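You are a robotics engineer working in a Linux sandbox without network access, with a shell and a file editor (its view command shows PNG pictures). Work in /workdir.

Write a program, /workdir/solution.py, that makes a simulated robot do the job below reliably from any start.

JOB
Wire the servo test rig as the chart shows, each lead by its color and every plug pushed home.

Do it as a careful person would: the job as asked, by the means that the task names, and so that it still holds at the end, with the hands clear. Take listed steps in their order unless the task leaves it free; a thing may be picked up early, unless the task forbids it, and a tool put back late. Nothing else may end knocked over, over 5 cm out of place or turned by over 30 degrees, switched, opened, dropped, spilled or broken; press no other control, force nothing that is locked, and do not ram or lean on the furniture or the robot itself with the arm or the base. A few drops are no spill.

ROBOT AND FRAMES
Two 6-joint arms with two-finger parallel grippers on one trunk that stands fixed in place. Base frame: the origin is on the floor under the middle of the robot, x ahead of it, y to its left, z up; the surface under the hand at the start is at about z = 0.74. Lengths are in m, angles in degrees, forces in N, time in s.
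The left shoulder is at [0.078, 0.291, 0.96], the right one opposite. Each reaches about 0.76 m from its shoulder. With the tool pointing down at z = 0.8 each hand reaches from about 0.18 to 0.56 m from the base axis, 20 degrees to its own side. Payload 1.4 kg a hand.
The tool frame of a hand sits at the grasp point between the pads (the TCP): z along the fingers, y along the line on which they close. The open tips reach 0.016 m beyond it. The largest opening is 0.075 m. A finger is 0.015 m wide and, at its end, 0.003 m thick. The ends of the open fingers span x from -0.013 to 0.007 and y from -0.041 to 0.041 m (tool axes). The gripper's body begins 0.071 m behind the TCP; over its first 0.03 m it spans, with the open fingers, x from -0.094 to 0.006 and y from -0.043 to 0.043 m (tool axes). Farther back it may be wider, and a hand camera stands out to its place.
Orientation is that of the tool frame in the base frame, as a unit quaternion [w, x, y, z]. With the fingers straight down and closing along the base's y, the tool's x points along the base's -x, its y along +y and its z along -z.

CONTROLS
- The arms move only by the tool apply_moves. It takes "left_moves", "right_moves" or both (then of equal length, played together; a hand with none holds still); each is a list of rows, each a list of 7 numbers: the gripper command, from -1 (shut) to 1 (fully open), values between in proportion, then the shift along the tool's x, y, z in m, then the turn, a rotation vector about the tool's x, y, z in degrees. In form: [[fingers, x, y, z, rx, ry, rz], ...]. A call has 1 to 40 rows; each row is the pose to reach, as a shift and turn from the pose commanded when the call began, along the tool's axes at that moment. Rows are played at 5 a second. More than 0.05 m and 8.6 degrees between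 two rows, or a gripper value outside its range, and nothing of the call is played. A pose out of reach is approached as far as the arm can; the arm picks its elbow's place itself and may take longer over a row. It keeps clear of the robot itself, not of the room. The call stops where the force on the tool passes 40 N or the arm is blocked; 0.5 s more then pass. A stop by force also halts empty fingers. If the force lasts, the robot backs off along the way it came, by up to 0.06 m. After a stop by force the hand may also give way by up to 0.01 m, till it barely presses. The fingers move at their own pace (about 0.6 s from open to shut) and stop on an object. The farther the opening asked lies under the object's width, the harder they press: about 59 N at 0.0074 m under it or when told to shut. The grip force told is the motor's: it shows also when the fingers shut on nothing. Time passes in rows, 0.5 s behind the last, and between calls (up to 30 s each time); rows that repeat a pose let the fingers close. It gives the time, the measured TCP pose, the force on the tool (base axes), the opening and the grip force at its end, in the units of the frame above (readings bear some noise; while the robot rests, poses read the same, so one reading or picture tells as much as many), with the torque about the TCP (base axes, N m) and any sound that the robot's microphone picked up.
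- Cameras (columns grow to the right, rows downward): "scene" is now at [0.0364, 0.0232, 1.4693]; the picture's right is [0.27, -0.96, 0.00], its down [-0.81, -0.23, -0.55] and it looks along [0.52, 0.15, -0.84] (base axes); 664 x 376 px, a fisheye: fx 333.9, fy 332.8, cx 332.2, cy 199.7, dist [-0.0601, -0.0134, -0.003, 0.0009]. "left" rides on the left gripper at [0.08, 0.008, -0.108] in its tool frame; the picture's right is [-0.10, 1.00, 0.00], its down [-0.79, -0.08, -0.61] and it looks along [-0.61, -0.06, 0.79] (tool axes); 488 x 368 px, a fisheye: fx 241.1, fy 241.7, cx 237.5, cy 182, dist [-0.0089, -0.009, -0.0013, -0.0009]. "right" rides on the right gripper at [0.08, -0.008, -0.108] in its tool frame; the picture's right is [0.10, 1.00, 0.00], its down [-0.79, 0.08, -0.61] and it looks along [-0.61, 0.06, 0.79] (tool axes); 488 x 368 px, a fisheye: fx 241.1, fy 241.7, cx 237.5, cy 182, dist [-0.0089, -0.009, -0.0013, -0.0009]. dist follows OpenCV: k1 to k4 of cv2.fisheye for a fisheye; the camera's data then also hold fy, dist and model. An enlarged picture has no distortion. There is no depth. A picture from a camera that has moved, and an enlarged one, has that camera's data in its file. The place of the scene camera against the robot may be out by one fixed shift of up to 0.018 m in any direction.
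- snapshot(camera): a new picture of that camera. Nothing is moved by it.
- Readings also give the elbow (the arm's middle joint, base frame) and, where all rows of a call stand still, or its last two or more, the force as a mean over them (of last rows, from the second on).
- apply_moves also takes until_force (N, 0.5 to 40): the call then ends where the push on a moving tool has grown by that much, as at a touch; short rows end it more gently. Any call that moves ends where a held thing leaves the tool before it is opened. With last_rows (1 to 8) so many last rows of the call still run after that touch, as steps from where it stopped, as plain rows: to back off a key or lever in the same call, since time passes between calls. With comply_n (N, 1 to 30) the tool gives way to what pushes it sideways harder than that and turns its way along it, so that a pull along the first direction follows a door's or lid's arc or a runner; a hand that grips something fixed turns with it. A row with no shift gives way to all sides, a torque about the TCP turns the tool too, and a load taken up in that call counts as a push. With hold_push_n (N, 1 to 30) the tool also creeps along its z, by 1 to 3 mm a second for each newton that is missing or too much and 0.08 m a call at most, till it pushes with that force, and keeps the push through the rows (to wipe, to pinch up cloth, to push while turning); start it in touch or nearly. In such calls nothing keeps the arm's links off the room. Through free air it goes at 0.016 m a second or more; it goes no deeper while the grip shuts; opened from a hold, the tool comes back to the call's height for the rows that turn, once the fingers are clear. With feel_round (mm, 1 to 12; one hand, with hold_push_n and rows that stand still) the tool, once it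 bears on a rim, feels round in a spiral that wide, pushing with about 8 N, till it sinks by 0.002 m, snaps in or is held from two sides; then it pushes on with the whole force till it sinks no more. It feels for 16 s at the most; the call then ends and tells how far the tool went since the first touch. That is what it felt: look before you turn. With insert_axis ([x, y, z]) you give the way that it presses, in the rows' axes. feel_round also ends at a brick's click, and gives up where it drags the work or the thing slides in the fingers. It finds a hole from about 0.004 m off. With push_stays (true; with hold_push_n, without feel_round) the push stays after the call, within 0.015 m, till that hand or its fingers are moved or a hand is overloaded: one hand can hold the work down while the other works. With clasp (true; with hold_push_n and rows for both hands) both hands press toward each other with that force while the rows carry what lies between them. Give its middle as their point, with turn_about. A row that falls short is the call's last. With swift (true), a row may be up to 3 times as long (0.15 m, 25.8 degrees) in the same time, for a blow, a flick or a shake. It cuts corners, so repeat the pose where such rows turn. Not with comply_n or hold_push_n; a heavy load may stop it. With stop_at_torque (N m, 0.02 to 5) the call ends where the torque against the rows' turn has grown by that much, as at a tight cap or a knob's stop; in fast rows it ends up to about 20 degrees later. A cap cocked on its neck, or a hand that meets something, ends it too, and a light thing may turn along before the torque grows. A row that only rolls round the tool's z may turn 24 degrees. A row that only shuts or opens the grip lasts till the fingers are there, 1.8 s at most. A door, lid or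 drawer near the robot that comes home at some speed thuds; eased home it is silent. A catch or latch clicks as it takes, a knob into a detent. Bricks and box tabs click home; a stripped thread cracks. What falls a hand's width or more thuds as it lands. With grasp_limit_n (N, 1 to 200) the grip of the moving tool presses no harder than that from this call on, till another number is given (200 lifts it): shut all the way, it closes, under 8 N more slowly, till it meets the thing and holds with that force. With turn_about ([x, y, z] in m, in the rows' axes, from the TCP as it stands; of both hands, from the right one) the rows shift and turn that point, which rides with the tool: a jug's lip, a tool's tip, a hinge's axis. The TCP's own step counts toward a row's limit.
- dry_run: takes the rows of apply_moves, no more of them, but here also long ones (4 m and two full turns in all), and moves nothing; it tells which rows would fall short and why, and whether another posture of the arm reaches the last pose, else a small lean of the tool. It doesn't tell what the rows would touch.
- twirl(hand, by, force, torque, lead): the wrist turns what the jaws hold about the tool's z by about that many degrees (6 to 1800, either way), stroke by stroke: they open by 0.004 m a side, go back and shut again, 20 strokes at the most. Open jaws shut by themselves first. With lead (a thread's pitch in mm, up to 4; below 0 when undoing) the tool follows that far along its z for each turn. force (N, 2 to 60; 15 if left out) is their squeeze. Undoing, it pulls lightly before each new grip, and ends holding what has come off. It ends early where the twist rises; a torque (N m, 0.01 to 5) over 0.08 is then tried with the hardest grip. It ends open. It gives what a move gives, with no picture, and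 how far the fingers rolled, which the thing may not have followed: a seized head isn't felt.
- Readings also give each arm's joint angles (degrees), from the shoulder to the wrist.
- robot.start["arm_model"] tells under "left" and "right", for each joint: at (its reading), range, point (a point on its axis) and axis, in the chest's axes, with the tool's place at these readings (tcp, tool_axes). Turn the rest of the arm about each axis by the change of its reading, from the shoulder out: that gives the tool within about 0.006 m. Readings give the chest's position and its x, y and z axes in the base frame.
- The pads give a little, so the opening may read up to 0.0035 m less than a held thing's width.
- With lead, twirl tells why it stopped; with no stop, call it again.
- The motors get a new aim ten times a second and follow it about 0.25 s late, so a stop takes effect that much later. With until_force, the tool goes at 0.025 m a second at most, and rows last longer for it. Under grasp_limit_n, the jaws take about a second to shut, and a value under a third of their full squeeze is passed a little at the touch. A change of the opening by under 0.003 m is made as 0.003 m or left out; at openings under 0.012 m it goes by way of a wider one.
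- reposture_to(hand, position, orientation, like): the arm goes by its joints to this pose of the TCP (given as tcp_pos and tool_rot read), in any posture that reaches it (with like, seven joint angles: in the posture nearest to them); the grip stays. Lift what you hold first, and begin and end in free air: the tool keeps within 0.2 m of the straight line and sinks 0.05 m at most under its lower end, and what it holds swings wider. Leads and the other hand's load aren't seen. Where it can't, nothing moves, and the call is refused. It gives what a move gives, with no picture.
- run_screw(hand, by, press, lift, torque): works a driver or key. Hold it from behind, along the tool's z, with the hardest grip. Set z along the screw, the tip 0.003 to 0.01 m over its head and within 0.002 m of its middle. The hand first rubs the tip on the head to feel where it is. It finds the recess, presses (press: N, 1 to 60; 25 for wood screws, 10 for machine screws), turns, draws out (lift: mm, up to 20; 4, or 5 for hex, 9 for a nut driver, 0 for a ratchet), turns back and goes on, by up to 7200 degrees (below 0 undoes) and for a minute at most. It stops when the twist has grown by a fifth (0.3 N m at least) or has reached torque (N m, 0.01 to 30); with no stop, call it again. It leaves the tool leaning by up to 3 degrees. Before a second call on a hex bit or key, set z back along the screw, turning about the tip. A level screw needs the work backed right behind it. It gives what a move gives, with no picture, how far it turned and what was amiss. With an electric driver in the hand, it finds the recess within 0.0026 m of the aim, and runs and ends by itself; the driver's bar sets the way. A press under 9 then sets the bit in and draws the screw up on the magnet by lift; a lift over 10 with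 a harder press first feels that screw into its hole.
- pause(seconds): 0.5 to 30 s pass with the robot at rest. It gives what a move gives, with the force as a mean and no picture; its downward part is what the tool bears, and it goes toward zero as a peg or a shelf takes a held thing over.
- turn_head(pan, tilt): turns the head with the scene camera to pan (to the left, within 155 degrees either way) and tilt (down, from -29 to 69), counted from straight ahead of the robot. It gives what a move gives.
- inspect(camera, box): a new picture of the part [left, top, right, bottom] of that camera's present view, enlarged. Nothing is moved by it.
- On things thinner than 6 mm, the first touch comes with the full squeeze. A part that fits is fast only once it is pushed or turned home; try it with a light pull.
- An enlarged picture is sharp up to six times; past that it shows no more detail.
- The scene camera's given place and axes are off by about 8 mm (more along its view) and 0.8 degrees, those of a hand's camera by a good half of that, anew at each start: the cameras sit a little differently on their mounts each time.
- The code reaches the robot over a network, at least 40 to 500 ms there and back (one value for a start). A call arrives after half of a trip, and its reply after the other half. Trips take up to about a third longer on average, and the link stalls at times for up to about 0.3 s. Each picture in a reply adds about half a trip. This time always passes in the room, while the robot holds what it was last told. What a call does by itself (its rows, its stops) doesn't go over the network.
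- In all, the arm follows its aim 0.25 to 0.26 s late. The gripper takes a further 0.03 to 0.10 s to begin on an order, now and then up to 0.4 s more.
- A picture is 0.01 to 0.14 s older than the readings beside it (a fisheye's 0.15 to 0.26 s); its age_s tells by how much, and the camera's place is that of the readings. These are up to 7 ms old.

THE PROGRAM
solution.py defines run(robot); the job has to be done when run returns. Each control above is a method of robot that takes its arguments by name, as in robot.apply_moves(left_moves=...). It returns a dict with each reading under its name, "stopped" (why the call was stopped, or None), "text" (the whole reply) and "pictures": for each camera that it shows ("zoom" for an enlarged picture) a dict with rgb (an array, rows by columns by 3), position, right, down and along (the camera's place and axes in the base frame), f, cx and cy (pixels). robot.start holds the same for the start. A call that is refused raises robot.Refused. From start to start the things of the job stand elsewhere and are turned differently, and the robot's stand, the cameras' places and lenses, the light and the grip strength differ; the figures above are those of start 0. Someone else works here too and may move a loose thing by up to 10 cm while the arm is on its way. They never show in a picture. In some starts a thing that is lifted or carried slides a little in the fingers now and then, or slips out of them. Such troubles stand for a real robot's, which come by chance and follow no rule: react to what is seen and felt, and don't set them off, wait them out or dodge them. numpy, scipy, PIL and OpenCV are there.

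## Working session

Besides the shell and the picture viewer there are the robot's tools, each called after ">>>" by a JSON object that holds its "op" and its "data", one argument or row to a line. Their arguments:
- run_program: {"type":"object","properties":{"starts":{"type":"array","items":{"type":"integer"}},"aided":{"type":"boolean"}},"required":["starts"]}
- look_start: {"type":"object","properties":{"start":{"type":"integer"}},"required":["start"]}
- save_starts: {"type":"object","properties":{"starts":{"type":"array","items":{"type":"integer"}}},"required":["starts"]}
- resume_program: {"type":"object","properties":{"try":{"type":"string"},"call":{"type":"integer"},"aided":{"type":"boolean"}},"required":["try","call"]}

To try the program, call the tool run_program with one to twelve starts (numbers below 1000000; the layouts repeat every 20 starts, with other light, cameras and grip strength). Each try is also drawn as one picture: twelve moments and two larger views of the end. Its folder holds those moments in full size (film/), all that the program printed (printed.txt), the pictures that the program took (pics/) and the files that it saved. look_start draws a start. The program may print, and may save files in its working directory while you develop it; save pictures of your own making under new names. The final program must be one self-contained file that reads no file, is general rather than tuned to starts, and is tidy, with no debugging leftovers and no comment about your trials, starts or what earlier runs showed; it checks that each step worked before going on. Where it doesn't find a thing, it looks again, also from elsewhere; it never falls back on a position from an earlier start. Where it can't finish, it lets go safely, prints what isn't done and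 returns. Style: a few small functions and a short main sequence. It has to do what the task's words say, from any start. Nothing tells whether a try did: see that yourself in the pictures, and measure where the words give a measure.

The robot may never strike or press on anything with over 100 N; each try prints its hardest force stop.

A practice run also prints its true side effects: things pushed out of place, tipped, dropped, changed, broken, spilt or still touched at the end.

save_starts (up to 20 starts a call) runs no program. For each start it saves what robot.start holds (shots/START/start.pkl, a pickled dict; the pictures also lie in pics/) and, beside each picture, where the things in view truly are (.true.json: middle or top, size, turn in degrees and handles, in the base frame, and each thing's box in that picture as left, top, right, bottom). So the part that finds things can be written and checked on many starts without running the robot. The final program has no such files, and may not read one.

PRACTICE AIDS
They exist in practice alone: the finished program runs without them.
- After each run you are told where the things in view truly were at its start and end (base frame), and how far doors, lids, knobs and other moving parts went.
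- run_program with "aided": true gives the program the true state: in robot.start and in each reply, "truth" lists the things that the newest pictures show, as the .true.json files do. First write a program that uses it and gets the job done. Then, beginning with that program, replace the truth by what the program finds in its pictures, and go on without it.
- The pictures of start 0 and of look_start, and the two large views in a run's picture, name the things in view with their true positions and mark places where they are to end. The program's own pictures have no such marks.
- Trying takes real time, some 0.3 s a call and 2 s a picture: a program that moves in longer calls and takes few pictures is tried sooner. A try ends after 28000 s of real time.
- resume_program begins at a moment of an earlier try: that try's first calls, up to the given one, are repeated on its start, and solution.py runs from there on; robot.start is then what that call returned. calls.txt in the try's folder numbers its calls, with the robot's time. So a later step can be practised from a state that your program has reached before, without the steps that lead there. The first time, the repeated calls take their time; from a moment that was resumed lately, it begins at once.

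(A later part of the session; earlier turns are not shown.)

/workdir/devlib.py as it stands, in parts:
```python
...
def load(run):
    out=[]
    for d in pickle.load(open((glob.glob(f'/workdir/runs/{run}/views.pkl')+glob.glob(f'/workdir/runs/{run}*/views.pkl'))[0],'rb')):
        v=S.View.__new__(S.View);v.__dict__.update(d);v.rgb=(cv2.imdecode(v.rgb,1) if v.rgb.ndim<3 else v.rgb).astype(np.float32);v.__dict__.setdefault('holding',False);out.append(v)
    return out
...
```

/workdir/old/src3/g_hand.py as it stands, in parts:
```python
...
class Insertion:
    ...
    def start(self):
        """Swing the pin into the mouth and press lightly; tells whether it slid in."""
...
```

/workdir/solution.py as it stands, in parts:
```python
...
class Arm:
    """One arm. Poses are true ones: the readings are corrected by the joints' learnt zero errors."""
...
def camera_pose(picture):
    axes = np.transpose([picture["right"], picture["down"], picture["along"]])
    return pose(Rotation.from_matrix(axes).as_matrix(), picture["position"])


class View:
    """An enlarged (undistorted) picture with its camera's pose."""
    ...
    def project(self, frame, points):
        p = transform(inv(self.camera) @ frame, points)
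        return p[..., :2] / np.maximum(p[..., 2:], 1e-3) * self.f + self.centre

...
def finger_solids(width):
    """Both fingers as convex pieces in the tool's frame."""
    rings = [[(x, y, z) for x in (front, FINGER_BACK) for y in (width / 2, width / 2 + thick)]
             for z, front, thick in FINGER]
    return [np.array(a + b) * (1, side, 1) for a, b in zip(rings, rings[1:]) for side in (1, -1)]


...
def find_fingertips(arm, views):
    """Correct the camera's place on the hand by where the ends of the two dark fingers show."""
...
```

```bash
cd /workdir && sed -n 1050,1570p solution.py
```

```text
    def tip(self):
        """The pin's tip in the tool's frame."""
        return inv(self.arm.hold) @ step(x=BODY_LENGTH / 2 + self.pin)

    @property
    def depth(self):
        return self.offset(self.arm.q)[0]

    def tool_at(self, offset):
        """The tool's pose that puts the pin's tip at this offset from the socket's mouth."""
        return self.mouth @ step(*offset) @ inv(self.tip)

    def offset(self, q):
        """The pin's tip from the socket's mouth at these motor angles."""
        return (inv(self.mouth) @ self.arm.forward(q + self.arm.zero_error)[0] @ self.tip)[:3, 3]

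    def check_hold(self):
        """See how the plug sits in the fingers, against two backgrounds."""
        arm, views = self.arm, []
        for goal in over_table(self.site, arm, self.socket):
            arm.move(goal)
            views.append(arm.look(transform(arm.tool @ inv(arm.hold), (0, 0, 0)), 15))
        if arm.width < 0.01:
            raise Setback(f"the {self.colour} plug has slipped out")
        hold = find_hold(views, self.colour, arm.hold)
        if np.any(abs(as_step(hold @ inv(HOLD))) > (0.007, 0.003, 0.005, 0.1, 0.17, 0.1)):
            raise Setback(f"the {self.colour} plug has slid in the fingers")
        arm.hold = hold

    def hidden(self, view):
        """The part of the picture that fingers and plugs cover."""
        box = lattice(np.eye(4), (1, 1, 1), 2)
        body, pin = box * (0.017, 0.009, 0.0075), box * (0.001, 0.006, 0.004)
        held = np.r_[transform(inv(self.arm.hold), body), transform(self.tip, pin)]
        seated = [box * (0.016, 0.008, 0.0065) + (-0.016, SOCKET_Y[socket], 0) for socket in self.site.seated]
        hand = cv2.dilate(view.outline(view.tool, finger_solids(view.width) + [held]), np.ones((7, 7)))
        return hand | view.outline(self.rig, seated)

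    def look(self):
        """Find the socket anew."""
        view = self.arm.look(transform(self.arm.tool @ self.tip, (-0.01, 0, 0)), 23)
        hidden = self.hidden(view)
        rig, count = fit_rig(view, self.rig, (0.002, 0.004), (0.003, 0.002, 0.001, 0.001), hidden)
        better = sight_rig(view, self.rig, 0.005, hidden, max(count, 4) + 4)
        self.rig = better if better is not None else rig if count >= 4 else self.rig

    def face(self):
        """Go in front of the socket and find the rig on the way."""
        for back, up in ((0.06, 0.015), (0.03, 0.003)):
            self.arm.move(self.tool_at((-back, 0, up)))
            view = self.arm.look(self.arm.tool[:3, 3], 36)
            seen = sight_rig(view, self.rig, 0.01 if self.rig is self.site.rig else 0.005, self.hidden(view), 7)
            self.rig = self.rig if seen is None else seen
        if self.rig is self.site.rig:
            raise Setback("the sockets do not show")

    def touch(self):
        """The motor angles at which the wrist's swing brings the pin to the plate."""
        swing = self.SWING * np.eye(6)[Arm.WRIST]
        near, far = self.offset(self.arm.q - swing)[0], self.depth
        return self.arm.q + swing * far / (near - far)

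    def stand_off(self, aim, swing):
        """Stand so that a swing of this size would bring the pin to a point of the plate."""
        want, home = self.arm.joints_for(self.tool_at((0, *aim))), self.site.home(self.socket)
        back = np.subtract(*(self.arm.joints_for(home @ step(x) @ HOLD) for x in (-0.03, -0.01)))
        want[Arm.WRIST] += swing
        back[Arm.WRIST] = self.SWING
        self.arm.approach(want, back)

    def swing(self, beyond):
        """Swing the pin to the plate, and aim so many radians farther; gives the point that it meets."""
        arm, touch = self.arm, self.touch()
        point, end = self.offset(touch), arm.q_aim + touch - arm.q - beyond * np.eye(6)[Arm.WRIST]
        arm.play(list(np.linspace(arm.q_aim, end, 4)[1:]))
        return point

    def feel_plate(self):
        """Touch the plate above the hole. That tells the pin's distance from the camera, which no picture does."""
        self.stand_off((0, 0.008), 2 * self.SWING)
        self.swing(1.7 * self.SWING)
        self.look()
        ray = (self.tip - self.arm.mount)[:3, 3]
        ray *= self.depth / (inv(self.mouth) @ self.arm.tool)[0, :3].dot(ray)
        if norm(ray) > 0.009:
            raise Setback(f"the {self.colour} plug does not meet the plate")
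        self.arm.hold = self.arm.hold @ step(*ray)

    def line_up(self, aim):
        """Stand so that the swing will meet this point of the plate."""
        def good():
            return np.all(abs(self.offset(self.touch())[1:] - aim) < np.array([0.0006, 0.0008]) * (1 + count / 10))

        for count in range(15):
            self.stand_off(aim, self.SWING)
            if good():
                self.look()
                if good():
                    return
        raise Setback(f"the {self.colour} plug does not line up")

    def pressing(self, offset, force):
        """Motor aims with which the soft joints press the pin straight in."""
        q = self.arm.joints_for(self.tool_at(offset))
        tool, jac = self.arm.forward(q + self.arm.zero_error)
        push, lever = force * self.rig[:3, 0], transform(self.mouth, offset) - tool[:3, 3]
        way = np.sign(self.arm.joints_for(self.tool_at(np.add(offset, (0.002, 0, 0)))) - q)
        return q + jac.T @ np.r_[push, np.cross(lever, push)] / Arm.STIFFNESS + 0.7 * way * Arm.FRICTION

    def press(self, start, most):
        """Press the pin on from there, harder and harder, and ease off; tells whether the plug snapped home."""
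        arm, (x, y, z) = self.arm, np.minimum(start, self.pin)
        ramp = [(np.interp(force, (2, most), (x, self.pin + 0.002)), force) for force in np.arange(2, most + 1, 2)]
        ramp += [ramp[-1], (self.pin, 0.6 * most), (self.pin, 0.3 * most), (self.pin, 2)]
        arm.snapped = False
        with suppress(Setback):
            arm.play([self.pressing((x, y, z), force) for x, force in ramp])
        self.look()
        return arm.snapped

    def press_home(self, start):
        """Press; where the pin sticks in the hole, it tells how the plug is tilted: set that right and press again."""
        if self.press(start, 26):
            return True
        for _ in range(2):
            depth, _, rise = self.offset(self.arm.q)
            if not 0.003 < depth < self.pin + 0.003 or abs(rise) > 0.005:
                break
            self.arm.hold = nodding(-np.clip(rise / 0.035, -0.08, 0.08)) @ self.arm.hold
            if self.press(self.offset(self.arm.q), 30):
                return True
        return False

    def draw_back(self):
        """Pull the pin straight off the plate, or out of the socket."""
        x, y, z = self.offset(self.arm.q)
        pulls = [(0.004, 4), (0.01, 8)] + [(0.01, 14), (0.015, 14)] * int(x > 0.003) + [(0.02, 8)]
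        self.arm.play([self.pressing((x - back, y, z), -force) for back, force in pulls])
        self.arm.move(self.tool_at((-0.05, y, z + 0.01)))


def plug_in(site, arm, socket):
    """Put the plug that is held in front of a socket into it, till it snaps home."""
    job = Insertion(site, arm, socket)
    site.wired.pop(socket, None)
    for aim in ((0, 0.0003), (0, 0.0003), (0, 0.0018), (0, -0.0012)):
        job.check_hold()
        job.face()
        job.feel_plate()
        job.line_up(aim)
        if job.press_home(job.swing(0.3 * job.SWING)):
            site.wired[socket] = arm.hold = None
            return
        job.draw_back()
    raise Setback(f"the {job.colour} plug does not go in")


def pull_out(site, arm, socket):
    """Take hold of a plug that sits in its socket, and draw it out."""
    job = Insertion(site, arm, socket)
    plug = Plug(job.colour, site.home(socket) @ step(x=-0.002), 1)
    place, _ = find_plug(look_at(arm, plug, HOLD), plug.colour, plug.pose)
    if np.any(abs(as_step(inv(site.home(socket)) @ place)) > (0.018, 0.007, 0.01, 0.3, 0.3, 0.2)):
        raise Setback(f"the {job.colour} plug is not in its socket")
    arm.hold = take(arm, job.colour, place, step(x=-0.001) @ HOLD)
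    job.look()
    site.wired.pop(socket, None)
    job.draw_back()


# ---------------------------------------------------------------- ways to move a lead

def ends_of(site, colour):
    """This lead's loose plugs from left to right."""
    return sorted((plug for plug in site.loose if plug.colour == colour), key=lambda plug: -site.local(plug.pose)[1])


def partner_of(site, plug):
    return next((other for other in ends_of(site, plug.colour) if other is not plug), None)


def failed(site, plug):
    """How often this plug was to be moved from where it still lies."""
    ahead = step(x=0.02)
    return sum(other.colour == plug.colour and apart(other.pose @ ahead, plug.pose @ ahead) < 0.025
               for other in site.attempts)


def crowding(site, place, colour, wanted):
    """How much less room than is wanted the other leads leave a plug here."""
    return max(wanted - site.room(place, set(CHART) - {colour}), 0)


def on_table(site, x, y, turn=0.0):
    return site.rig @ step(x, y, LYING_Z - SOCKET_Z, rz=turn)


def can_hold(site, arm, place, hold):
    """Whether an arm can take a plug here, even if it lies a little otherwise than it seems to."""
    others = [step(*shift) @ place @ step(rz=turn) @ hold for shift, turn in (
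        ((0, 0, 0.055), 0), ((-0.012, 0.005, 0), 0.1), ((-0.012, -0.005, 0), -0.1))]
    return site.clears(place @ hold) and arm.reaches(place @ hold, *others)


def takers(site, socket):
    """The arms that can press a plug into this socket, the best first; after many setbacks, the other one."""
    home = site.home(socket)
    needed = [step(x, y, z) @ home @ HOLD for x, z in ((0.012, 0), (0, 0.055), (-0.08, 0.015)) for y in (-0.01, 0.01)]
    arms = [arm for arm in site.arms if arm.reaches(*needed, *over_table(site, arm, socket))]
    arms.sort(key=lambda arm: abs(arm.bearing(home)))
    return arms[::-1] if site.setbacks[COLOUR_OF[socket]] // 4 % 2 else arms


def must_hang(site, plug, goal, strict=True):
    """Whether the lead has to be hoisted: its other end is neither in a socket nor lies near the goal,
    or, strictly, it lies there but cannot be taken."""
    partner = partner_of(site, plug)
    if site.seated & set(CHART[plug.colour]):
        return False
    return partner is None or apart(partner.pose, goal) > 0.24 or strict and failed(site, partner) >= 3


def side_of(site, plug):
    """1 if the cable bends to this plug's left, else -1. Where that is in doubt, both are tried in turn."""
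    partner, turns = partner_of(site, plug), (-1) ** site.resets[plug.colour]
    if partner is None:
        return turns
    return (1 if (inv(plug.pose) @ partner.pose)[1, 3] > 0 else -1) * (turns if failed(site, partner) >= 3 else 1)


def touchdowns(site, colour, y, side):
    """How far aside of y a hanging lead's other end may touch down, with a cost for what it would lie on."""
    return sorted((10 * crowding(site, on_table(site, -0.105, y + side * lies, side * 0.6), colour, 0.04)
                   + abs(aside - 0.11) / 2 + (abs(y + side * lies) > 0.55), side * aside)
                  for aside, lies in ((0.06, 0.1), (0.09, 0.11), (0.12, 0.12), (0.16, 0.145), (0.2, 0.175)))


def can_land(site, arm, spot, aside):
    """Whether the arm can lay a lead out so, without turning its other end towards the table's edge."""
    poses = landing(site, arm, spot, aside)
    return arm.reaches(*poses) and all(-0.7 < np.sign(aside) * heading(tool @ inv(leaning(0))) < 0.3 for tool in poses)


def touchdown(site, arm, colour, spot, side):
    """The best of the touchdowns that this arm can make, or None."""
    options = touchdowns(site, colour, site.local(spot)[1], side)
    return next((option for option in options if can_land(site, arm, spot, option[1])), None)


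def free_spots(site, plug, y):
    """Poses near y to lay this plug at, with their costs, the best first: on bare table, within its cable's reach."""
    others = [other.pose for other in site.loose if other is not plug]
    ends = [site.home(socket) for socket in site.seated & set(CHART[plug.colour])]
    spots = []
    for place in product((-0.075, -0.095, -0.125, -0.155), np.arange(-0.54, 0.541, 0.02)):
        spot = on_table(site, *place)
        cost = apart(spot, on_table(site, -0.095, y)) + 10 * crowding(site, spot, plug.colour, 0.03)
        if must_hang(site, plug, spot):
            cost += 0.02 + 0.3 * touchdowns(site, plug.colour, place[1], side_of(site, plug))[0][0]
        else:
            cost += 3 * max(0.02 - site.room(spot, [plug.colour]), 0)
        if all(apart(spot, other) > 0.05 for other in others) and all(apart(spot, end) < 0.3 for end in ends):
            spots += [(cost + 0.05 * abs(turn), spot @ step(rz=turn)) for turn in (0, 0.5, -0.5, 1, -1, 1.5, -1.5)]
    return sorted(spots, key=lambda entry: entry[0])[:600]


def transfer(site, plug, y, arms):
    """Lay a plug near y, so that one of these arms can then pick it up for plugging in."""
    spots, side, ways = free_spots(site, plug, y), side_of(site, plug), []
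    usable = cache(lambda index: any(can_hold(site, arm, spots[index][1], HOLD) for arm in arms))
    for arm, (rank, hold) in product(site.arms, enumerate(HOLDS)):
        forwards = hold[0, 0] < 0                 # held the other way round, a lead cannot be hoisted
        for index, (cost, spot) in enumerate(spots if can_hold(site, arm, plug.pose, hold) else []):
            hangs = must_hang(site, plug, spot, forwards)
            if not ((forwards or not hangs) and usable(index) and can_hold(site, arm, spot, hold)
                    and arm.reaches(spot @ hold @ step(z=-0.03))):
                continue
            down = touchdown(site, arm, plug.colour, spot, side) if hangs else (0, 0)
            if down:
                ways.append((cost + 0.03 * rank + 0.03 * abs(arm.bearing(plug.pose)), arm, hold, spot, down[1]))
                break
    if not ways:
        raise Setback(f"no hand can move the {plug.colour} plug", 3)
    _, arm, hold, spot, aside = sorted(ways, key=lambda way: way[0])[failed(site, plug) % len(ways)]
    with site.using(arm):
        pick(site, arm, plug, hold)
        bring(site, arm, plug, spot, aside, step(z=0.012) @ spot @ arm.hold)


def bring(site, arm, plug, spot, aside, goal):
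    """Take a plug that was just picked to a goal over this spot; with a touchdown aside, by way of a hoist."""
    if not aside:
        return carry(site, arm, goal)
    partner = partner_of(site, plug)
    site.resets[plug.colour] += partner is None or failed(site, partner) >= 3
    hoist(site, arm, (partner or plug).pose)
    site.forget(plug.colour)
    land(site, arm, spot, aside)
    arm.move(goal, stride=0.02)


def landing_before(site, arm, socket, side):
    """The cost, spot and touchdown for laying a lead out in front of a socket, or None.
    The spot may lie off the socket, so that the other end keeps clear of the next lead."""
    ways = []
    for off in (0, 0.025, 0.05):
        spot = on_table(site, -0.095, SOCKET_Y[socket] - side * off)
        if down := touchdown(site, arm, COLOUR_OF[socket], spot, side):
            ways.append((down[0] + off, spot, down[1]))
    return min(ways, key=lambda way: way[0], default=None)


def direct_way(site, plug, socket):
    """The arm, cost, spot and touchdown for taking a plug straight to its socket, or None."""
    for arm in takers(site, socket):
        if can_hold(site, arm, plug.pose, HOLD):
            hangs = must_hang(site, plug, site.home(socket))
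            if way := landing_before(site, arm, socket, side_of(site, plug)) if hangs else (0, None, 0):
                return arm, *way
    return None


def wire(site, plug, socket):
    """Bring a plug into its socket, or to where the socket's arm can take it."""
    site.begun, way = plug.colour, direct_way(site, plug, socket)
    if way is None or failed(site, plug) % 3 == 2:
        return transfer(site, plug, SOCKET_Y[socket], takers(site, socket))
    arm, _, spot, aside = way
    with site.using(arm):
        pick(site, arm, plug, HOLD)
        bring(site, arm, plug, spot, aside, over_table(site, arm, socket)[0])
        plug_in(site, arm, socket)


def rewire(site, plug, socket):
    """Pull a plug out and put it in anew. If its lead's other end is loose, the lead is laid out anew on the way."""
    other = sum(CHART[plug.colour]) - socket
    side = np.sign(other - socket) * -(-1) ** site.resets[plug.colour]
    for arm in takers(site, socket)[:1]:
        with site.using(arm):
            pull_out(site, arm, socket)
            if other not in site.seated and (way := landing_before(site, arm, socket, side)):
                site.resets[plug.colour] += 1
                hoist(site, arm, way[1])
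                site.forget(plug.colour)
                land(site, arm, *way[1:])
            plug_in(site, arm, socket)


def stretches(site, colour):
    """The short pieces of this lead's cable that lie by themselves, each given as a plug's pose along it."""
    cells = site.MAP[site.distance[colour] == 0][:, :2]
    for middle in cells[::2]:
        round_about = cells[norm(cells - middle, axis=1) < 0.016]
        if len(round_about) > 10 and -0.26 < middle[0] < -0.06:
            (across, along), axes = np.linalg.eigh(np.cov(round_about.T))
            if across < along / 8:
                yield Plug(colour, on_table(site, *round_about.mean(0), np.arctan2(axes[1, 1], axes[0, 1])), 1)


def clear_stretch(site, colour, plug):
    """The best stretch for dragging this plug, or None: one just behind it, which tugs at no seated plug.
    For a plug that does not show, one far from the lead's other end."""
    seated, options = site.seated & set(CHART[colour]), []
    fast = [site.home(socket) @ step(x=-back) for socket in seated for back in (0.06, 0.1, 0.14)]
    for cable in stretches(site, colour):
        clear = min([apart(cable.pose, end) for end in site.ends(colour) + fast], default=1)
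        off = apart(cable.pose, plug.pose @ step(x=-0.065)) if plug else -clear
        if clear > 0.045 and (not fast or 0 < off < 0.035):
            options.append((off + 10 * crowding(site, cable.pose, colour, 0.02) + failed(site, cable) / 10, cable))
    return min(options, key=lambda option: option[0], default=(0, None))[1]


def drag_cost(site, cable, plug, shift):
    """A dragged plug should trail, meet no other lead, and end in mid-table, well off its own other end."""
    place, pushed = shift @ plug.pose, shift[:3, 3].dot((plug.pose - cable.pose)[:3, 3]) > 0.002
    way = [step(*share * shift[:3, 3]) @ cable.pose for share in (0.3, 0.6, 1)]
    crowded = crowding(site, place, plug.colour, 0.035) + max(crowding(site, on, plug.colour, 0.02) for on in way)
    spread = sum(abs(apart(place, end) - 0.15) for end in site.ends(plug.colour) if end is not plug.pose)
    x, y = site.local(place)
    return 5 * crowded + 0.1 * pushed + spread + abs(x + 0.12) / 2 + (abs(y) > 0.54)


def drag(site, cable, plug):
    """Draw a plug that cannot be taken a little way over the table by its cable."""
    shifts = [step(0.08 * np.cos(angle), 0.08 * np.sin(angle)) for angle in np.arange(12) * np.pi / 6]
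    shifts.sort(key=partial(drag_cost, site, cable, plug))
    arms = sorted(site.arms, key=lambda arm: abs(arm.bearing(cable.pose)))
    for shift, hold, arm, flip in product(shifts[:6], (HOLDS[1], HOLDS[4]), arms, (0, np.pi)):
        place = cable.pose @ step(rz=flip)
        if can_hold(site, arm, step(z=TABLE_Z - LYING_Z) @ place, hold) and can_hold(site, arm, shift @ place, hold):
            with site.using(arm):
                pinch(arm, cable._replace(pose=place), hold)
                site.resets[plug.colour] += 1
                return arm.move(step(z=0.012) @ place @ hold, step(z=0.012) @ shift @ place @ hold, stride=0.012)
    raise Setback(f"no hand can take the {cable.colour} cable", 3)


# ---------------------------------------------------------------- what to do next

Step = namedtuple("Step", "cost action plug target")


def span_of(site, colour):
    """The least and the greatest y of a lead's loose plugs."""
    sides = [site.local(plug.pose)[1] for plug in ends_of(site, colour)]
    return np.array([min(sides), max(sides)])


def untouched(site):
    """The leads that lie on the table with neither end in a socket, from right to left."""
    leads = [colour for colour in CHART if ends_of(site, colour) and not site.seated & set(CHART[colour])]
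    return sorted(leads, key=lambda colour: span_of(site, colour).mean())


def covers(site, colour):
    """How far other leads reach under where this one will lie."""
    left, right = SOCKET_Y[list(CHART[colour])] + (0.02, -0.02)
    spans = [span_of(site, other) + (-0.02, 0.02) for other in untouched(site) if other != colour]
    return sum(max(min(left, high) - max(right, low), 0) for low, high in spans)


def parking(site, colour):
    """Where a lead's plugs go, outer first, if it is the outermost, has to wait, and lies in another's way."""
    row = untouched(site)
    way = (row[-1:] == [colour]) - (row[:1] == [colour])
    edge = max((way * SOCKET_Y[socket] for other in row if other != colour for socket in CHART[other]), default=0)
    if edge < 0.3 or covers(site, colour) < 0.02 or min(way * span_of(site, colour)) > edge + 0.05:
        return []
    *outer, inner = ends_of(site, colour)[::way]
    if outer and way * site.local(outer[0].pose)[1] > edge + 0.12:
        return [(inner, way * (edge + 0.08)), (outer[0], way * (edge + 0.19))]
    return [(plug, way * (edge + 0.16)) for plug in outer] + [(inner, way * (edge + 0.08))]


def urgency(site, colour):
    """Finish what is begun; then make room at the table's ends; then take the lead that covers least."""
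    if colour == site.begun or site.seated & set(CHART[colour]):
        rank = 0
    elif colour not in untouched(site):
        rank = 4
    elif parking(site, colour):
        rank = 1
    else:
        trip = abs(SOCKET_Y[list(CHART[colour])].mean() - span_of(site, colour).mean())
        rank = 2 + 10 * covers(site, colour) + 2 * trip
    return rank + site.setbacks[colour] // 8 * 3


def wiring(site, colour):
    """A step for each loose plug of a lead. The end that has farther to go leads, so that the cable makes no loop."""
    sockets = [socket for socket in CHART[colour] if socket not in site.seated]
    for plug, socket in zip(ends_of(site, colour), sockets):
        trails = (SOCKET_Y[sockets].mean() > span_of(site, colour).mean()) != (socket == sockets[0])
        way = direct_way(site, plug, socket)
        if must_hang(site, plug, site.home(socket)):
            yield Step(0.05 * trails + (way[1] if way else 0.25) + 4 * crowding(site, plug.pose, colour, 0.03),
                       wire, plug, socket)
        else:
            yield Step(0.7 * trails, wire, plug, socket)


def steps_for(site, colour):
    """What can be done for a lead: move a loose plug; failing that, take it by its cable or by a seated plug."""
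    seated = site.seated & set(CHART[colour])
    steps = [Step(0.9 if socket in site.wired else -1, rewire, Plug(colour, site.home(socket), 1), socket)
             for socket in seated if len(seated) == 1 or socket not in site.wired]
    parked = [] if colour == site.begun or colour not in untouched(site) else parking(site, colour)
    steps += [Step(0.5 * order, partial(transfer, arms=site.arms), *move) for order, move in enumerate(parked)]
    steps += [] if parked else wiring(site, colour)
    stuck = [plug for plug in ends_of(site, colour) if failed(site, plug) >= 3] + [None] * (len(site.ends(colour)) < 2)
    for plug in stuck:
        if cable := clear_stretch(site, colour, plug):
            steps.append(Step(0.95 if site.resets[colour] % 3 == 2 else 0.85, drag, cable, plug or cable))
    return steps


def next_step(site):
    for colour in sorted({COLOUR_OF[socket] for socket in site.undone}, key=lambda colour: urgency(site, colour)):
        steps = steps_for(site, colour) if site.setbacks[colour] < 24 else []
        if steps:
            return min(steps, key=lambda one: one.cost + failed(site, one.plug) // 3)
    return None


def look_ahead(site):
    """Survey the table and choose the next step; where a plug is missed, the hands' cameras look for it too."""
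    views = site.scene_views()
    site.survey(views)
    todo = next_step(site)
    colours = [todo.plug.colour] if todo else [COLOUR_OF[socket] for socket in site.undone]
    if any(len(site.ends(colour)) < 2 for colour in colours):
        site.survey(views + site.hand_views())
        todo = next_step(site)
    return todo


def wire_rig(site):
    """Look, take a step and look again, till every plug is home; gives the sockets where that is not so."""
    for steps_left in range(90, -1, -1):
        todo = look_ahead(site)
        if todo is None or not steps_left:
            return site.undone
        try:
            todo.action(site, todo.plug, todo.target)
            site.attempts.append(todo.plug)
        except (Setback, ValueError) as setback:              # the second: a fit to a picture broke down
            site.setbacks[todo.plug.colour] += 1
            site.attempts += [todo.plug] * getattr(setback, "weight", 1)


def run(robot):
    try:
        undone = wire_rig(Site(robot))
    except Setback as setback:
        print("Not done:", setback)
        return
    for socket in undone:
        print(f"Not done: no {COLOUR_OF[socket]} plug is home in socket {socket + 1} from the left")
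    if not undone:
        print("All twelve plugs have snapped home and are seen in their sockets.")
```

```bash
cd /workdir && ls runs/ | tail -14; ls runs/031_start111 | head; ls runs/031_start111/pics | head -30; head -70 runs/031_start111/calls.txt | cut -c1-200; cat src/z_dev.py; cat tmp/pics.py; cat py
```

```text
030_start98
030_start99
031_start101
031_start103
031_start104
031_start105
031_start106
031_start107
031_start110
031_start111
031_start114
031_start115
031_start116
031_start117
calls.txt
film
film.png
pics
printed.txt
solution.py
000_left.json
000_left.png
000_right.json
000_right.png
000_scene.json
000_scene.png
005_zoom.json
005_zoom.png
009_zoom.json
009_zoom.png
013_zoom.json
013_zoom.png
016_zoom.json
016_zoom.png
020_zoom.json
020_zoom.png
024_zoom.json
024_zoom.png
031_zoom.json
031_zoom.png
035_zoom.json
035_zoom.png
038_zoom.json
038_zoom.png
042_zoom.json
042_zoom.png
046_zoom.json
046_zoom.png
050_zoom.json
050_zoom.png
1 1.9 s reposture_to
2 4.4 s reposture_to
3 5.9 s turn_head
4 6.3 s inspect
5 40.7 s apply_moves
6 42.1 s pause
7 42.5 s inspect
8 44.6 s apply_moves
9 46.0 s pause
10 46.3 s inspect
11 49.3 s apply_moves
12 50.7 s pause
13 51.1 s inspect
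14 54.4 s apply_moves
15 55.8 s pause
16 56.1 s inspect
17 58.1 s apply_moves
18 59.5 s pause
19 59.8 s inspect
20 61.8 s apply_moves
21 64.2 s reposture_to
22 79.1 s apply_moves
23 80.5 s pause
24 80.8 s inspect
25 83.0 s apply_moves
26 84.4 s pause
27 84.8 s inspect
28 87.7 s apply_moves
29 89.1 s pause
30 89.5 s inspect
31 91.6 s apply_moves
32 93.0 s pause
33 93.4 s inspect
34 95.3 s apply_moves
35 96.7 s pause
36 97.1 s inspect
37 99.0 s apply_moves
38 101.4 s reposture_to
39 113.5 s inspect
40 114.0 s inspect
41 114.6 s inspect
42 148.3 s apply_moves
43 150.3 s apply_moves
44 151.6 s pause
45 152.0 s inspect
46 154.9 s apply_moves
47 157.7 s apply_moves
48 159.0 s pause
49 159.5 s inspect
50 162.7 s apply_moves
51 165.4 s apply_moves
52 168.1 s apply_moves
53 169.5 s pause
54 169.9 s inspect
55 173.1 s apply_moves
56 174.5 s pause
57 174.9 s inspect
58 177.0 s apply_moves
59 183.3 s apply_moves
60 186.6 s apply_moves
61 194.1 s apply_moves
62 196.0 s apply_moves
63 197.6 s apply_moves
64 199.1 s apply_moves
65 200.6 s apply_moves
66 202.2 s apply_moves
67 204.0 s apply_moves
68 206.0 s reposture_to
69 206.4 s inspect
70 207.0 s inspect


# DEV helpers
import pickle, time
np.set_printoptions(precision=2, suppress=True, linewidth=200)
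DEV = dict(views=[], tag='')
LOG = []
U = np.array([1000, 1000, 1000, 57.3, 57.3, 57.3])
def dev_print(*a):
    if not LOG: LOG.append(open('log.txt', 'w'))
    print(*a, file=LOG[0], flush=True)
def dev_move(arm):
    r = arm.reply
    extra = [l for l in r['text'].split('\n') if not l.startswith(('left_', 'right_', 'chest', 'head', 'time_s', 'left joints', 'right joints', 'stops so'))]
    if extra: dev_print('   !!', arm.side, r['time_s'], extra)
    DEV['time'] = r['time_s']
def dev_view(arm, view):
    view.n = len(DEV['views'])
    d = dict(view.__dict__); d['rgb'] = cv2.imencode('.jpg', view.rgb.astype(np.uint8), [cv2.IMWRITE_JPEG_QUALITY, 98, cv2.IMWRITE_JPEG_SAMPLING_FACTOR, cv2.IMWRITE_JPEG_SAMPLING_FACTOR_444])[1]
    if arm is not None: d.update(side=arm.side, mount=arm.mount, zero=arm.zero_error, truth=arm.reply.get('truth'))
    d['tag'] = DEV['tag']; d['rig'] = DEV.get('rig'); d['time'] = DEV.get('time')
    DEV['views'].append(d)
def dev_plug(view, colour, plug, kind, score, share):
    dev_print('   %s #%d %s score %.2f share %.2f' % (kind, view.n, colour, score, share), plug[:3, 3] * 1000, as_step(step(rz=-heading(plug)) @ plug)[3:5] * 57.3, '%.1f' % np.degrees(heading(plug)))
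    if view.n < len(DEV['views']): DEV['views'][view.n].update(plug=plug, colour=colour, kind=kind, dev=view.dev)
def dev_rig(view, rig, colour, plug, socket):
    if view.n < len(DEV['views']): DEV['views'][view.n].update(seen=rig, plug=plug, colour=colour, kind='rig', socket=socket)
def dev_approach(arm, want, way, back):
    DEV.setdefault('appr', []).append((arm.side, DEV.get('time'), want, way, back, arm.q_aim, arm.q, arm.opening))
def dev_truth(arm, colour, plug):
    ts = [t for t in arm.reply.get('truth') or [] if t['name'] == colour + ' plug']
    if ts:
        t = min(ts, key=lambda t: norm(plug[:3, 3] - t['centre']))
        dev_print('   truth', np.array(t['centre']) * 1000, t['yaw'] + 90, t['tilt'], 'believed', transform(plug, ((PIN_LENGTH[colour] - SLEEVE_LENGTH) / 2, 0, 0)) * 1000)
def dev_step(site):
    dev_print('STEP t', DEV.get('time'), 'view', len(DEV['views']), 'wired', sorted(site.wired))
def dev_dump(): pickle.dump(DEV['views'], open('views.pkl', 'wb')); pickle.dump(DEV.get('appr'), open('appr.pkl', 'wb'))
_run = run
def run(robot):
    try:
        _run(robot)
    finally:
        dev_print('END t', DEV.get('time'))
        dev_dump()
def dev_hang(site, arm, spot, aside, above):
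    dev_print('   LAND', arm.side, site.local(spot) * 1000, 'aside', round(aside * 1000), 'heading', round(np.degrees(heading(above @ inv(leaning(20 + 125 * HANG))))))
# pics.py run first last [every]: montage of the program's own pictures by call number
import sys,glob,json,cv2,numpy as np
sys.path.insert(0,'/workdir')
run,a,b=sys.argv[1],int(sys.argv[2]),int(sys.argv[3]); size=int(sys.argv[4]) if len(sys.argv)>4 else 220
fs=sorted(glob.glob(f'/workdir/runs/{run}/pics/*_zoom.png'),key=lambda f:int(f.split('/')[-1].split('_')[0]))
ims=[]
for f in fs:
    n=int(f.split('/')[-1].split('_')[0]); j=json.load(open(f[:-3]+'json'))
    if not a<=n<=b: continue
    scene=j['position'][2]>1.3
    if scene and ims and last and n-last<3: continue
    last=n if scene else None
    if scene: f=f.replace('%03d_'%n,'%03d_'%(n+2)) if len(sys.argv)<6 else f
    im=cv2.imread(f)
    if im is None: continue
    im=cv2.resize((255*(im/255)**0.7).astype(np.uint8),(size,size),interpolation=cv2.INTER_AREA)
    im=im.copy() if scene else im[::-1,::-1].copy()
    cv2.putText(im,str(n),(3,14),0,0.5,(0,255,255),1); ims.append(im)
cols=1540//size; ims+=[0*ims[0]]*(-len(ims)%cols)
cv2.imwrite('/workdir/tmp/a.png',np.vstack([np.hstack(ims[i:i+cols]) for i in range(0,len(ims),cols)]))
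#!/bin/bash
PYTHONPATH=/workdir:$PYTHONPATH exec python3 "$@"
```

```bash
cd /workdir && grep -n 'DEV' src/[a-h]_*.py | cut -c1-220; cat lg.sh; cat devlib.py | head -80
```

```text
src/a_base.py:17:DEVICE_TOP = 0.07
src/b_arm.py:82:        self.reply = reply  # DEV
src/b_arm.py:113:            dev_move(self)  # DEV
src/b_arm.py:149:        dev_approach(self, want, way, back)  # DEV
src/b_arm.py:160:        dev_move(self)  # DEV
src/b_arm.py:182:        dev_view(self, view)  # DEV
src/c_view.py:145:    dev_print('   rig fit', view.n, (abs(misses(x)) < reach / 3).sum(), seen.sum(), 'med %.3f bias %.2f' % (np.median([*abs(misses(x)), 0]) * 1000, x[6] * 1000), x[:6] * U)  # DEV
src/d_cal.py:50:    dev_print('   mount shift', shift * 1000, np.nanmax(contrast.mean(1)))  # DEV
src/d_cal.py:73:    if len(sightings) > 6: dev_print('   learnt', rig[:3, 3] * 1000, np.degrees(heading(rig)), np.degrees(result.x[3:]).round(1), '\n', result.fun[6 * len(arms):].reshape(-1, 6).round(1))  # DEV
src/e_plug.py:109:    view.dev = dict(found=found, miss=misses(x), x=x, radius=radius, point=point, out=out)  # DEV
src/e_plug.py:132:    dev_plug(view, colour, plug, 'find%.2f' % slack, score, share)  # DEV
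src/e_plug.py:155:    dev_plug(view, colour, plug, 'chosen', merit, 0)  # DEV
src/e_plug.py:205:    for view in views: view.dev = dict(found=[]); dev_plug(view, colour, view.tool @ inv(hold) @ slide, 'hold', front * 1000, rear * 1000)  # DEV
src/f_site.py:28:            dev_view(None, view)  # DEV
src/f_site.py:37:        DEV['rig'] = self.rig  # DEV
src/f_site.py:65:        return np.all((x < -0.004) | (z > DEVICE_TOP)) and not on_plug
src/f_site.py:93:        for view in views:  # DEV
src/f_site.py:94:            if not hasattr(view, 'n'): dev_view(None, view)  # DEV
src/f_site.py:99:            dev_print('  ', colour, 'seats', DEV.pop('seats'), [(round(p.score, 2), *(self.local(p.pose) * 1000).round().astype(int).tolist(), round(np.degrees(heading(p.pose)))) for _, p in claims[:-2]]
src/f_site.py:112:        DEV.setdefault('seats', []).append([round(float(score), 2)])  # DEV
src/f_site.py:117:        DEV['seats'][-1].append(round(float(depth) * 1000, 1))  # DEV
src/f_site.py:121:            dev_print('CREPT', colour, socket, self.wired[socket] * 1000, depth * 1000)  # DEV
src/g_hand.py:43:            dev_print('   pick miss', count, miss() * U)  # DEV
src/g_hand.py:57:    dev_print('   width', arm.width); dev_truth(arm, plug.colour, arm.tool @ inv(hold))  # DEV
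src/g_hand.py:72:    dev_print('   pinched', arm.width, (arm.tool - goal)[:3, 3] * 1000)  # DEV
src/g_hand.py:121:    dev_hang(site, arm, spot, aside, above)  # DEV
src/g_hand.py:145:        dev_print('   laid', (arm.tool @ inv(arm.hold))[:3, 3] * 1000)  # DEV
src/g_hand.py:157:        dev_print('   risen', count, arm.tool[:3, 3] * 1000) if count or arm.tool[2, 3] < TABLE_Z + 0.11 else 0  # DEV
src/g_hand.py:207:        dev_print('   hold', as_step(hold @ inv(HOLD)) * U, arm.width); dev_truth(arm, self.colour, arm.tool @ inv(hold))  # DEV
src/g_hand.py:227:        if better is not None: dev_print('   BETTER', as_step(inv(rig @ step(y=SOCKET_Y[self.socket])) @ better @ step(y=SOCKET_Y[self.socket])) * U)  # DEV
src/g_hand.py:229:        dev_print('   tip', self.offset(self.arm.q) * 1000); dev_rig(view, self.rig, self.colour, self.arm.tool @ inv(self.arm.hold), self.socket)  # DEV
src/g_hand.py:238:            dev_rig(view, self.rig, self.colour, self.arm.tool @ inv(self.arm.hold), self.socket)  # DEV
src/g_hand.py:255:        dev_print('   line', np.degrees(want - self.arm.q), 'hit', self.offset(self.touch())[1:] * 1000)  # DEV
src/g_hand.py:262:        dev_print('   swung to', point * 1000)  # DEV
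src/g_hand.py:270:        dev_print('   FELT', self.arm.side, self.colour, self.offset(self.arm.q) * 1000)  # DEV
src/g_hand.py:306:        dev_print('   pressed', most, self.offset(arm.q) * 1000, arm.snapped); dev_truth(arm, self.colour, arm.tool @ inv(arm.hold))  # DEV
src/g_hand.py:308:        dev_print('   RESULT', arm.side, self.colour, self.socket, most, arm.snapped, 'aim', start[1:] * 1000, 'end', (self.offset(arm.q) - (self.pin, 0, 0)) * 1000)  # DEV
src/h_plan.py:117:    dev_print('TRANSFER', plug.colour, site.local(plug.pose) * 1000, '->', site.local(spot) * 1000, round(np.degrees(heading(spot))), arm.side, [h is hold for h in HOLDS].index(True), aside)  # DEV
src/h_plan.py:162:    dev_print('WIRE', plug.colour, site.local(plug.pose) * 1000, '->', socket, arm.side, 'bearing', round(np.degrees(arm.bearing(site.home(socket)))), aside, aside and round((site.local(spot)[1] - SOCKE
src/h_plan.py:174:        dev_print('PRESS', plug.colour, socket, arm.side)  # DEV
src/h_plan.py:227:            dev_print('DRAG', cable.colour, site.local(plug.pose) * 1000, 'at', site.local(cable.pose) * 1000, 'by', shift[:2, 3] * 1000, arm.side)  # DEV
src/h_plan.py:337:        dev_step(site)  # DEV
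src/h_plan.py:345:            dev_print('SETBACK', todo.plug.colour, repr(setback) if isinstance(setback, ValueError) else setback)  # DEV
src/h_plan.py:348:        if sum(site.setbacks.values()) > 20 or steps_left < 40: return site.undone  # DEV
#!/bin/bash
# lg.sh run [first view]: one line per step
grep -hE "^(STEP|WIRE|TRANSFER|PRESS|DRAG|CREPT|SETBACK|END)" runs/$1/log.txt | awk '/^STEP/{printf "\nv%s ", $5; next} {sub(/\(the readings.*/,""); printf "%s; ", substr($0,1,95)}' | sed 's/  */ /g; s/\[ /[/g; s/\.\]/]/g; s/\. / /g; s/SETBACK [a-z]* /!! /; s/the [a-z]* plug //; s/bearing /b/; s/TRANSFER/T/; s/WIRE/W/; s/-> />/' | awk -v f=${2:-0} 'substr($1,2)+0>=f' | sed "s/the fingers do not get round.*/no fit/; s/does not sit right in the fingers/width/; s/does not lie free/covered/; s/ left / l /; s/ right / r /; s/\\.[0-9][0-9]* / /g" | cut -c1-110; echo
import pickle,sys,cv2,numpy as np,glob
sys.path.insert(0,'/workdir')
import solution as S
from solution import *
np.set_printoptions(precision=2,suppress=True,linewidth=200)
def load(run):
    out=[]
    for d in pickle.load(open((glob.glob(f'/workdir/runs/{run}/views.pkl')+glob.glob(f'/workdir/runs/{run}*/views.pkl'))[0],'rb')):
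        v=S.View.__new__(S.View);v.__dict__.update(d);v.rgb=(cv2.imdecode(v.rgb,1) if v.rgb.ndim<3 else v.rgb).astype(np.float32);v.__dict__.setdefault('holding',False);out.append(v)
    return out
class Fake:
    def __init__(s,k): s.start=pickle.load(open(f'/workdir/shots/{k}/start.pkl','rb'))
def save(ims,cols,name='a'):
    h=max(i.shape[0] for i in ims);w=max(i.shape[1] for i in ims)
    W=np.zeros((h*((len(ims)+cols-1)//cols),w*cols,3),np.uint8)
    for k,i in enumerate(ims):
        i=np.nan_to_num(i).clip(0,255).astype(np.uint8)
        if i.ndim==2:i=np.dstack([i]*3)
        W[k//cols*h:k//cols*h+i.shape[0],k%cols*w:k%cols*w+i.shape[1]]=i
    cv2.imwrite(f'/workdir/tmp/{name}.png',W[...,::-1])
S.dev_print=lambda *a:None
def overlay(v,plug,colour,size=300,half=None):
    im=np.ascontiguousarray((255*(v.rgb/255)**0.7).astype(np.uint8))
    c=v.project(plug,[(-0.004,0,0)])[0]; h=half or 0.032*v.f/norm(plug[:3,3]-v.camera[:3,3])
    s=size/(2*h); M=np.array([[s,0,size/2-s*c[0]],[0,s,size/2-s*c[1]]])
    im=cv2.warpAffine(im,M,(size,size))
    p,a,r,o=plug_outline(v,plug,colour)
    for uv in v.project(plug,p+o*r[:,None]): cv2.circle(im,tuple(int(t) for t in (M@[*uv,1])*16),20,(255,0,255),-1,cv2.LINE_AA,4)
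    if hasattr(v,'dev') and len(v.dev['found']):
        for uv in v.project(np.eye(4),v.dev['found']): cv2.circle(im,tuple(int(t) for t in (M@[*uv,1])*16),12,(0,255,255),-1,cv2.LINE_AA,4)
    return im[::-1,::-1] if hasattr(v,'side') else im
def table_colour0(V,side):
    v=[v for v in V if getattr(v,'side',None)==side][0]
    return np.median(v.rgb[:150].reshape(-1,3),axis=0)
def truth_plug(v,colour):
    ts=[t for t in v.truth if t['name']==colour+' plug']
    t=min(ts,key=lambda t:norm(v.tool[:2,3]-t['centre'][:2]))
    return step(*t['centre'],rz=np.radians(t['yaw']+90))@step(x=(SLEEVE_LENGTH-PIN_LENGTH[colour])/2)
def shifts2(r,s):
    x,y=grid(np.arange(-r,r+1e-9,s),np.arange(-r,r+1e-9,s)); return np.c_[x.ravel(),y.ravel(),0*x.ravel()]
def show(run,ids,cols=6,size=300,half=None):
    V=load(run); ims=[]
    for i in ids:
        v=V[i]
        if hasattr(v,'plug'):
            src=v.rgb
            if hasattr(v,'seen'):
                src=v.rgb.copy()
                for uv in v.project(v.seen,EDGES[0]):
                    if 0<=uv[0]<src.shape[1] and 0<=uv[1]<src.shape[0]: src[int(uv[1]+.5)-0:int(uv[1]+.5)+1,int(uv[0]+.5):int(uv[0]+.5)+1]=(255,0,0)
            keep=v.rgb; v.rgb=src; im=overlay(v,v.plug,v.colour,size,half).copy(); v.rgb=keep
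        else:
            im=cv2.resize((255*(v.rgb/255)**0.7).astype(np.uint8),(size,size),interpolation=cv2.INTER_AREA)
            if hasattr(v,'side'): im=im[::-1,::-1].copy()
        cv2.putText(im,str(i),(3,14),0,0.5,(0,255,255),1); ims.append(im)
    save(ims,cols)
def topview(V,i,res=0.0025):
    """rectified table from the 3 scene views that begin at i"""
    x,y=grid(np.arange(0.03,-0.36,-res),np.arange(0.62,-0.62,-res)); pts=np.dstack([x,y,0*x+LYING_Z-SOCKET_Z])
    import warnings
    with warnings.catch_warnings():
        warnings.simplefilter('ignore'); im=np.nanmean([v.sample(v.rgb,v.rig,pts) for v in V[i:i+3]],axis=0)
    im=np.ascontiguousarray((255*(np.nan_to_num(im)/255)**0.8).astype(np.uint8)); cv2.putText(im,str(i),(3,14),0,0.5,(0,255,255),1); return im
def tops(run,first=0,last=9999,cols=3,res=0.0025,every=1):
    import re
    V=load(run); ids=[int(n) for n in re.findall(r'STEP t \S+ view (\d+)',open(f'/workdir/runs/{run}/log.txt').read())]
    save([topview(V,i,res) for i in ids if first<=i<=last and i+3<=len(V)][::every],cols)
```

>>> {"op": "save_starts", "data": {
  "starts": [111,103]
}}

```text
shots/111: start.pkl, pics/000_scene.true.json, pics/000_right.true.json, pics/000_left.true.json
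shots/103: start.pkl, pics/000_scene.true.json, pics/000_right.true.json, pics/000_left.true.json
```

```bash
cd /workdir && cat runs/031_start111/pics/031_zoom.json; ./py tmp/pics.py 031_start111 5 46 300 x
```

```text
{"position": [0.2909, -0.0601, 0.9005], "right": [-0.0696, 0.9967, -0.0433], "down": [0.4499, 0.0701, 0.8904], "along": [0.8904, 0.0425, -0.4532], "f": 267.6, "cx": 251.0, "cy": 259.0, "age_s": 0.197}
```

View /workdir/tmp/a.png

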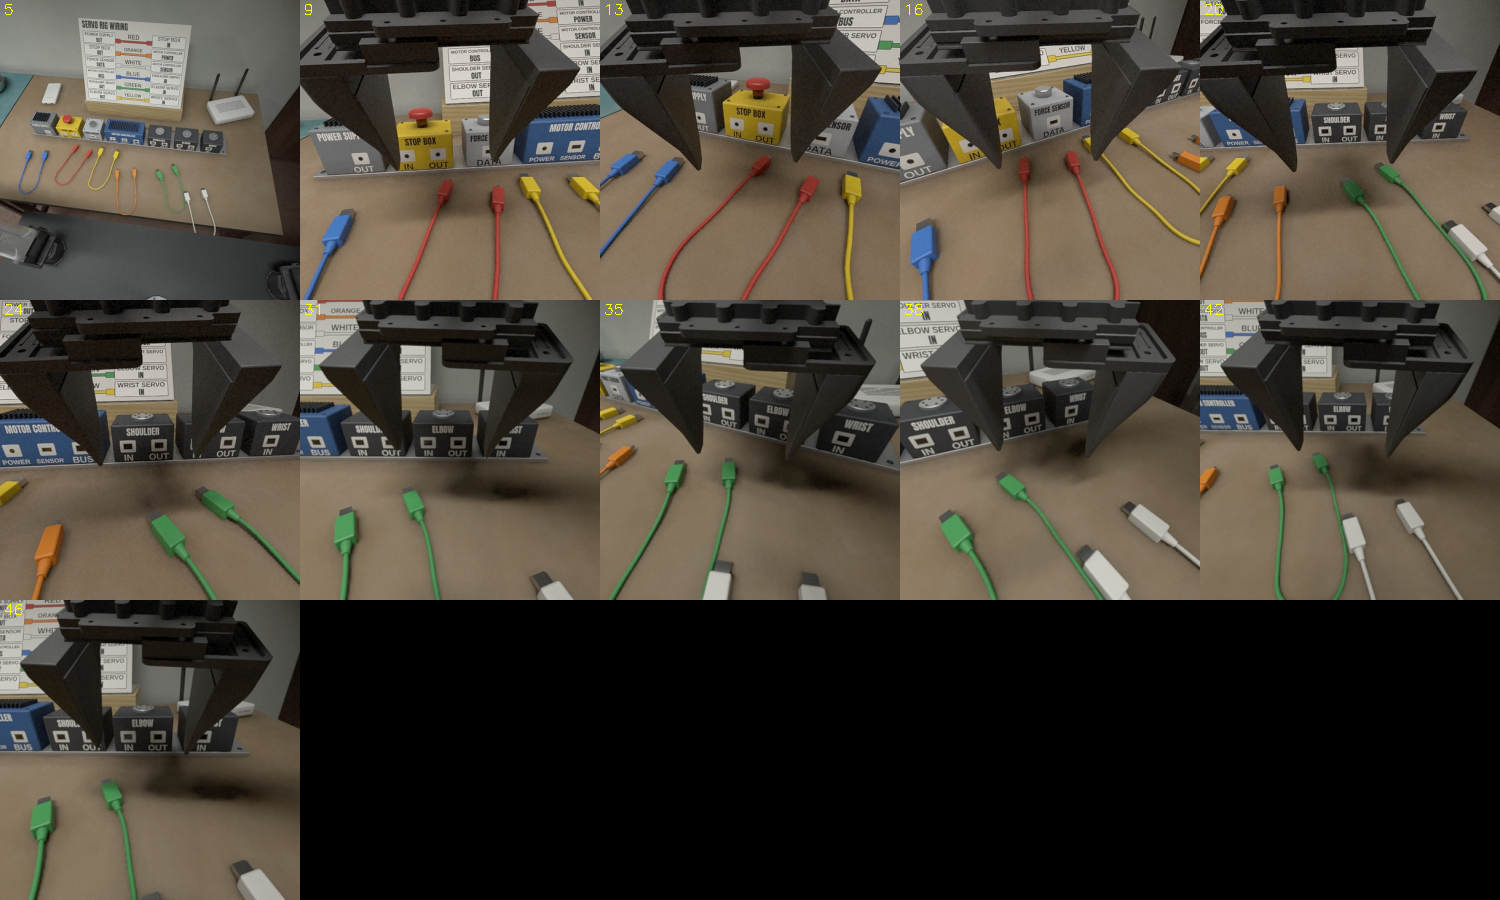

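```bash
cd /workdir && cat > tmp/tips.py <<'EOF'
# tips.py run start : refit fingertips on the program's own calibration pictures
import sys,glob,json,cv2,numpy as np,pickle
sys.path.insert(0,'/workdir')
import solution as S
from solution import *
np.set_printoptions(precision=2,suppress=True,linewidth=200)
class Fake:
    def __init__(s,k): s.start=pickle.load(open(f'/workdir/shots/{k}/start.pkl','rb'))
def calviews(run,k):
    fs=sorted(glob.glob(f'/workdir/runs/{run}/pics/*_zoom.png'),key=lambda f:int(f.split('/')[-1].split('_')[0]))
    hand=[f for f in fs if json.load(open(f[:-3]+'json'))['position'][2]<1.3][:10]
    out=[]
    for side,files in (('left',hand[:5]),('right',hand[5:])):
        arm=Arm(Fake(k),side); views=[]
        for f in files:
            p=json.load(open(f[:-3]+'json')); p['rgb']=cv2.imread(f)[...,::-1]
            v=View(p,camera_pose(p),None); v.tool=v.camera@inv(arm.mount); v.width=0.0749; views.append(v)
        out.append((arm,views))
    return out
if __name__=='__main__':
    run,k=sys.argv[1],int(sys.argv[2]); rows=[]
    for arm,views in calviews(run,k):
        m0=arm.mount.copy(); find_fingertips(arm,views); print(arm.side,(arm.mount-m0)[:3,3]*1000)
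        row=[]
        for v in views[:5]:
            tool=v.camera@inv(arm.mount); s=3
            im=cv2.resize((255*(v.rgb/255)**0.55).astype(np.uint8),None,fx=s,fy=s,interpolation=cv2.INTER_CUBIC)
            for solid in finger_solids(v.width)[:4]:
                h=cv2.convexHull(((v.project(tool,solid)+0.5)*s-0.5).astype(np.int32)); cv2.polylines(im,[h],True,(255,0,255),1)
            c=((v.project(tool,[(0,0,0.005)])[0])*s).astype(int)
            row.append(im[max(c[1]-150,0):c[1]+150,max(c[0]-380,0):c[0]+380][::-1,::-1,::-1])
        rows.append(np.vstack([cv2.resize(r,(700,276)) for r in row[:4]]))
    cv2.imwrite('/workdir/tmp/a.png',np.hstack(rows))
EOF
./py tmp/tips.py 031_start111 111
```

```text
left [-4.8 -3.   7.9]
right [12.  -9.  -7.3]
```

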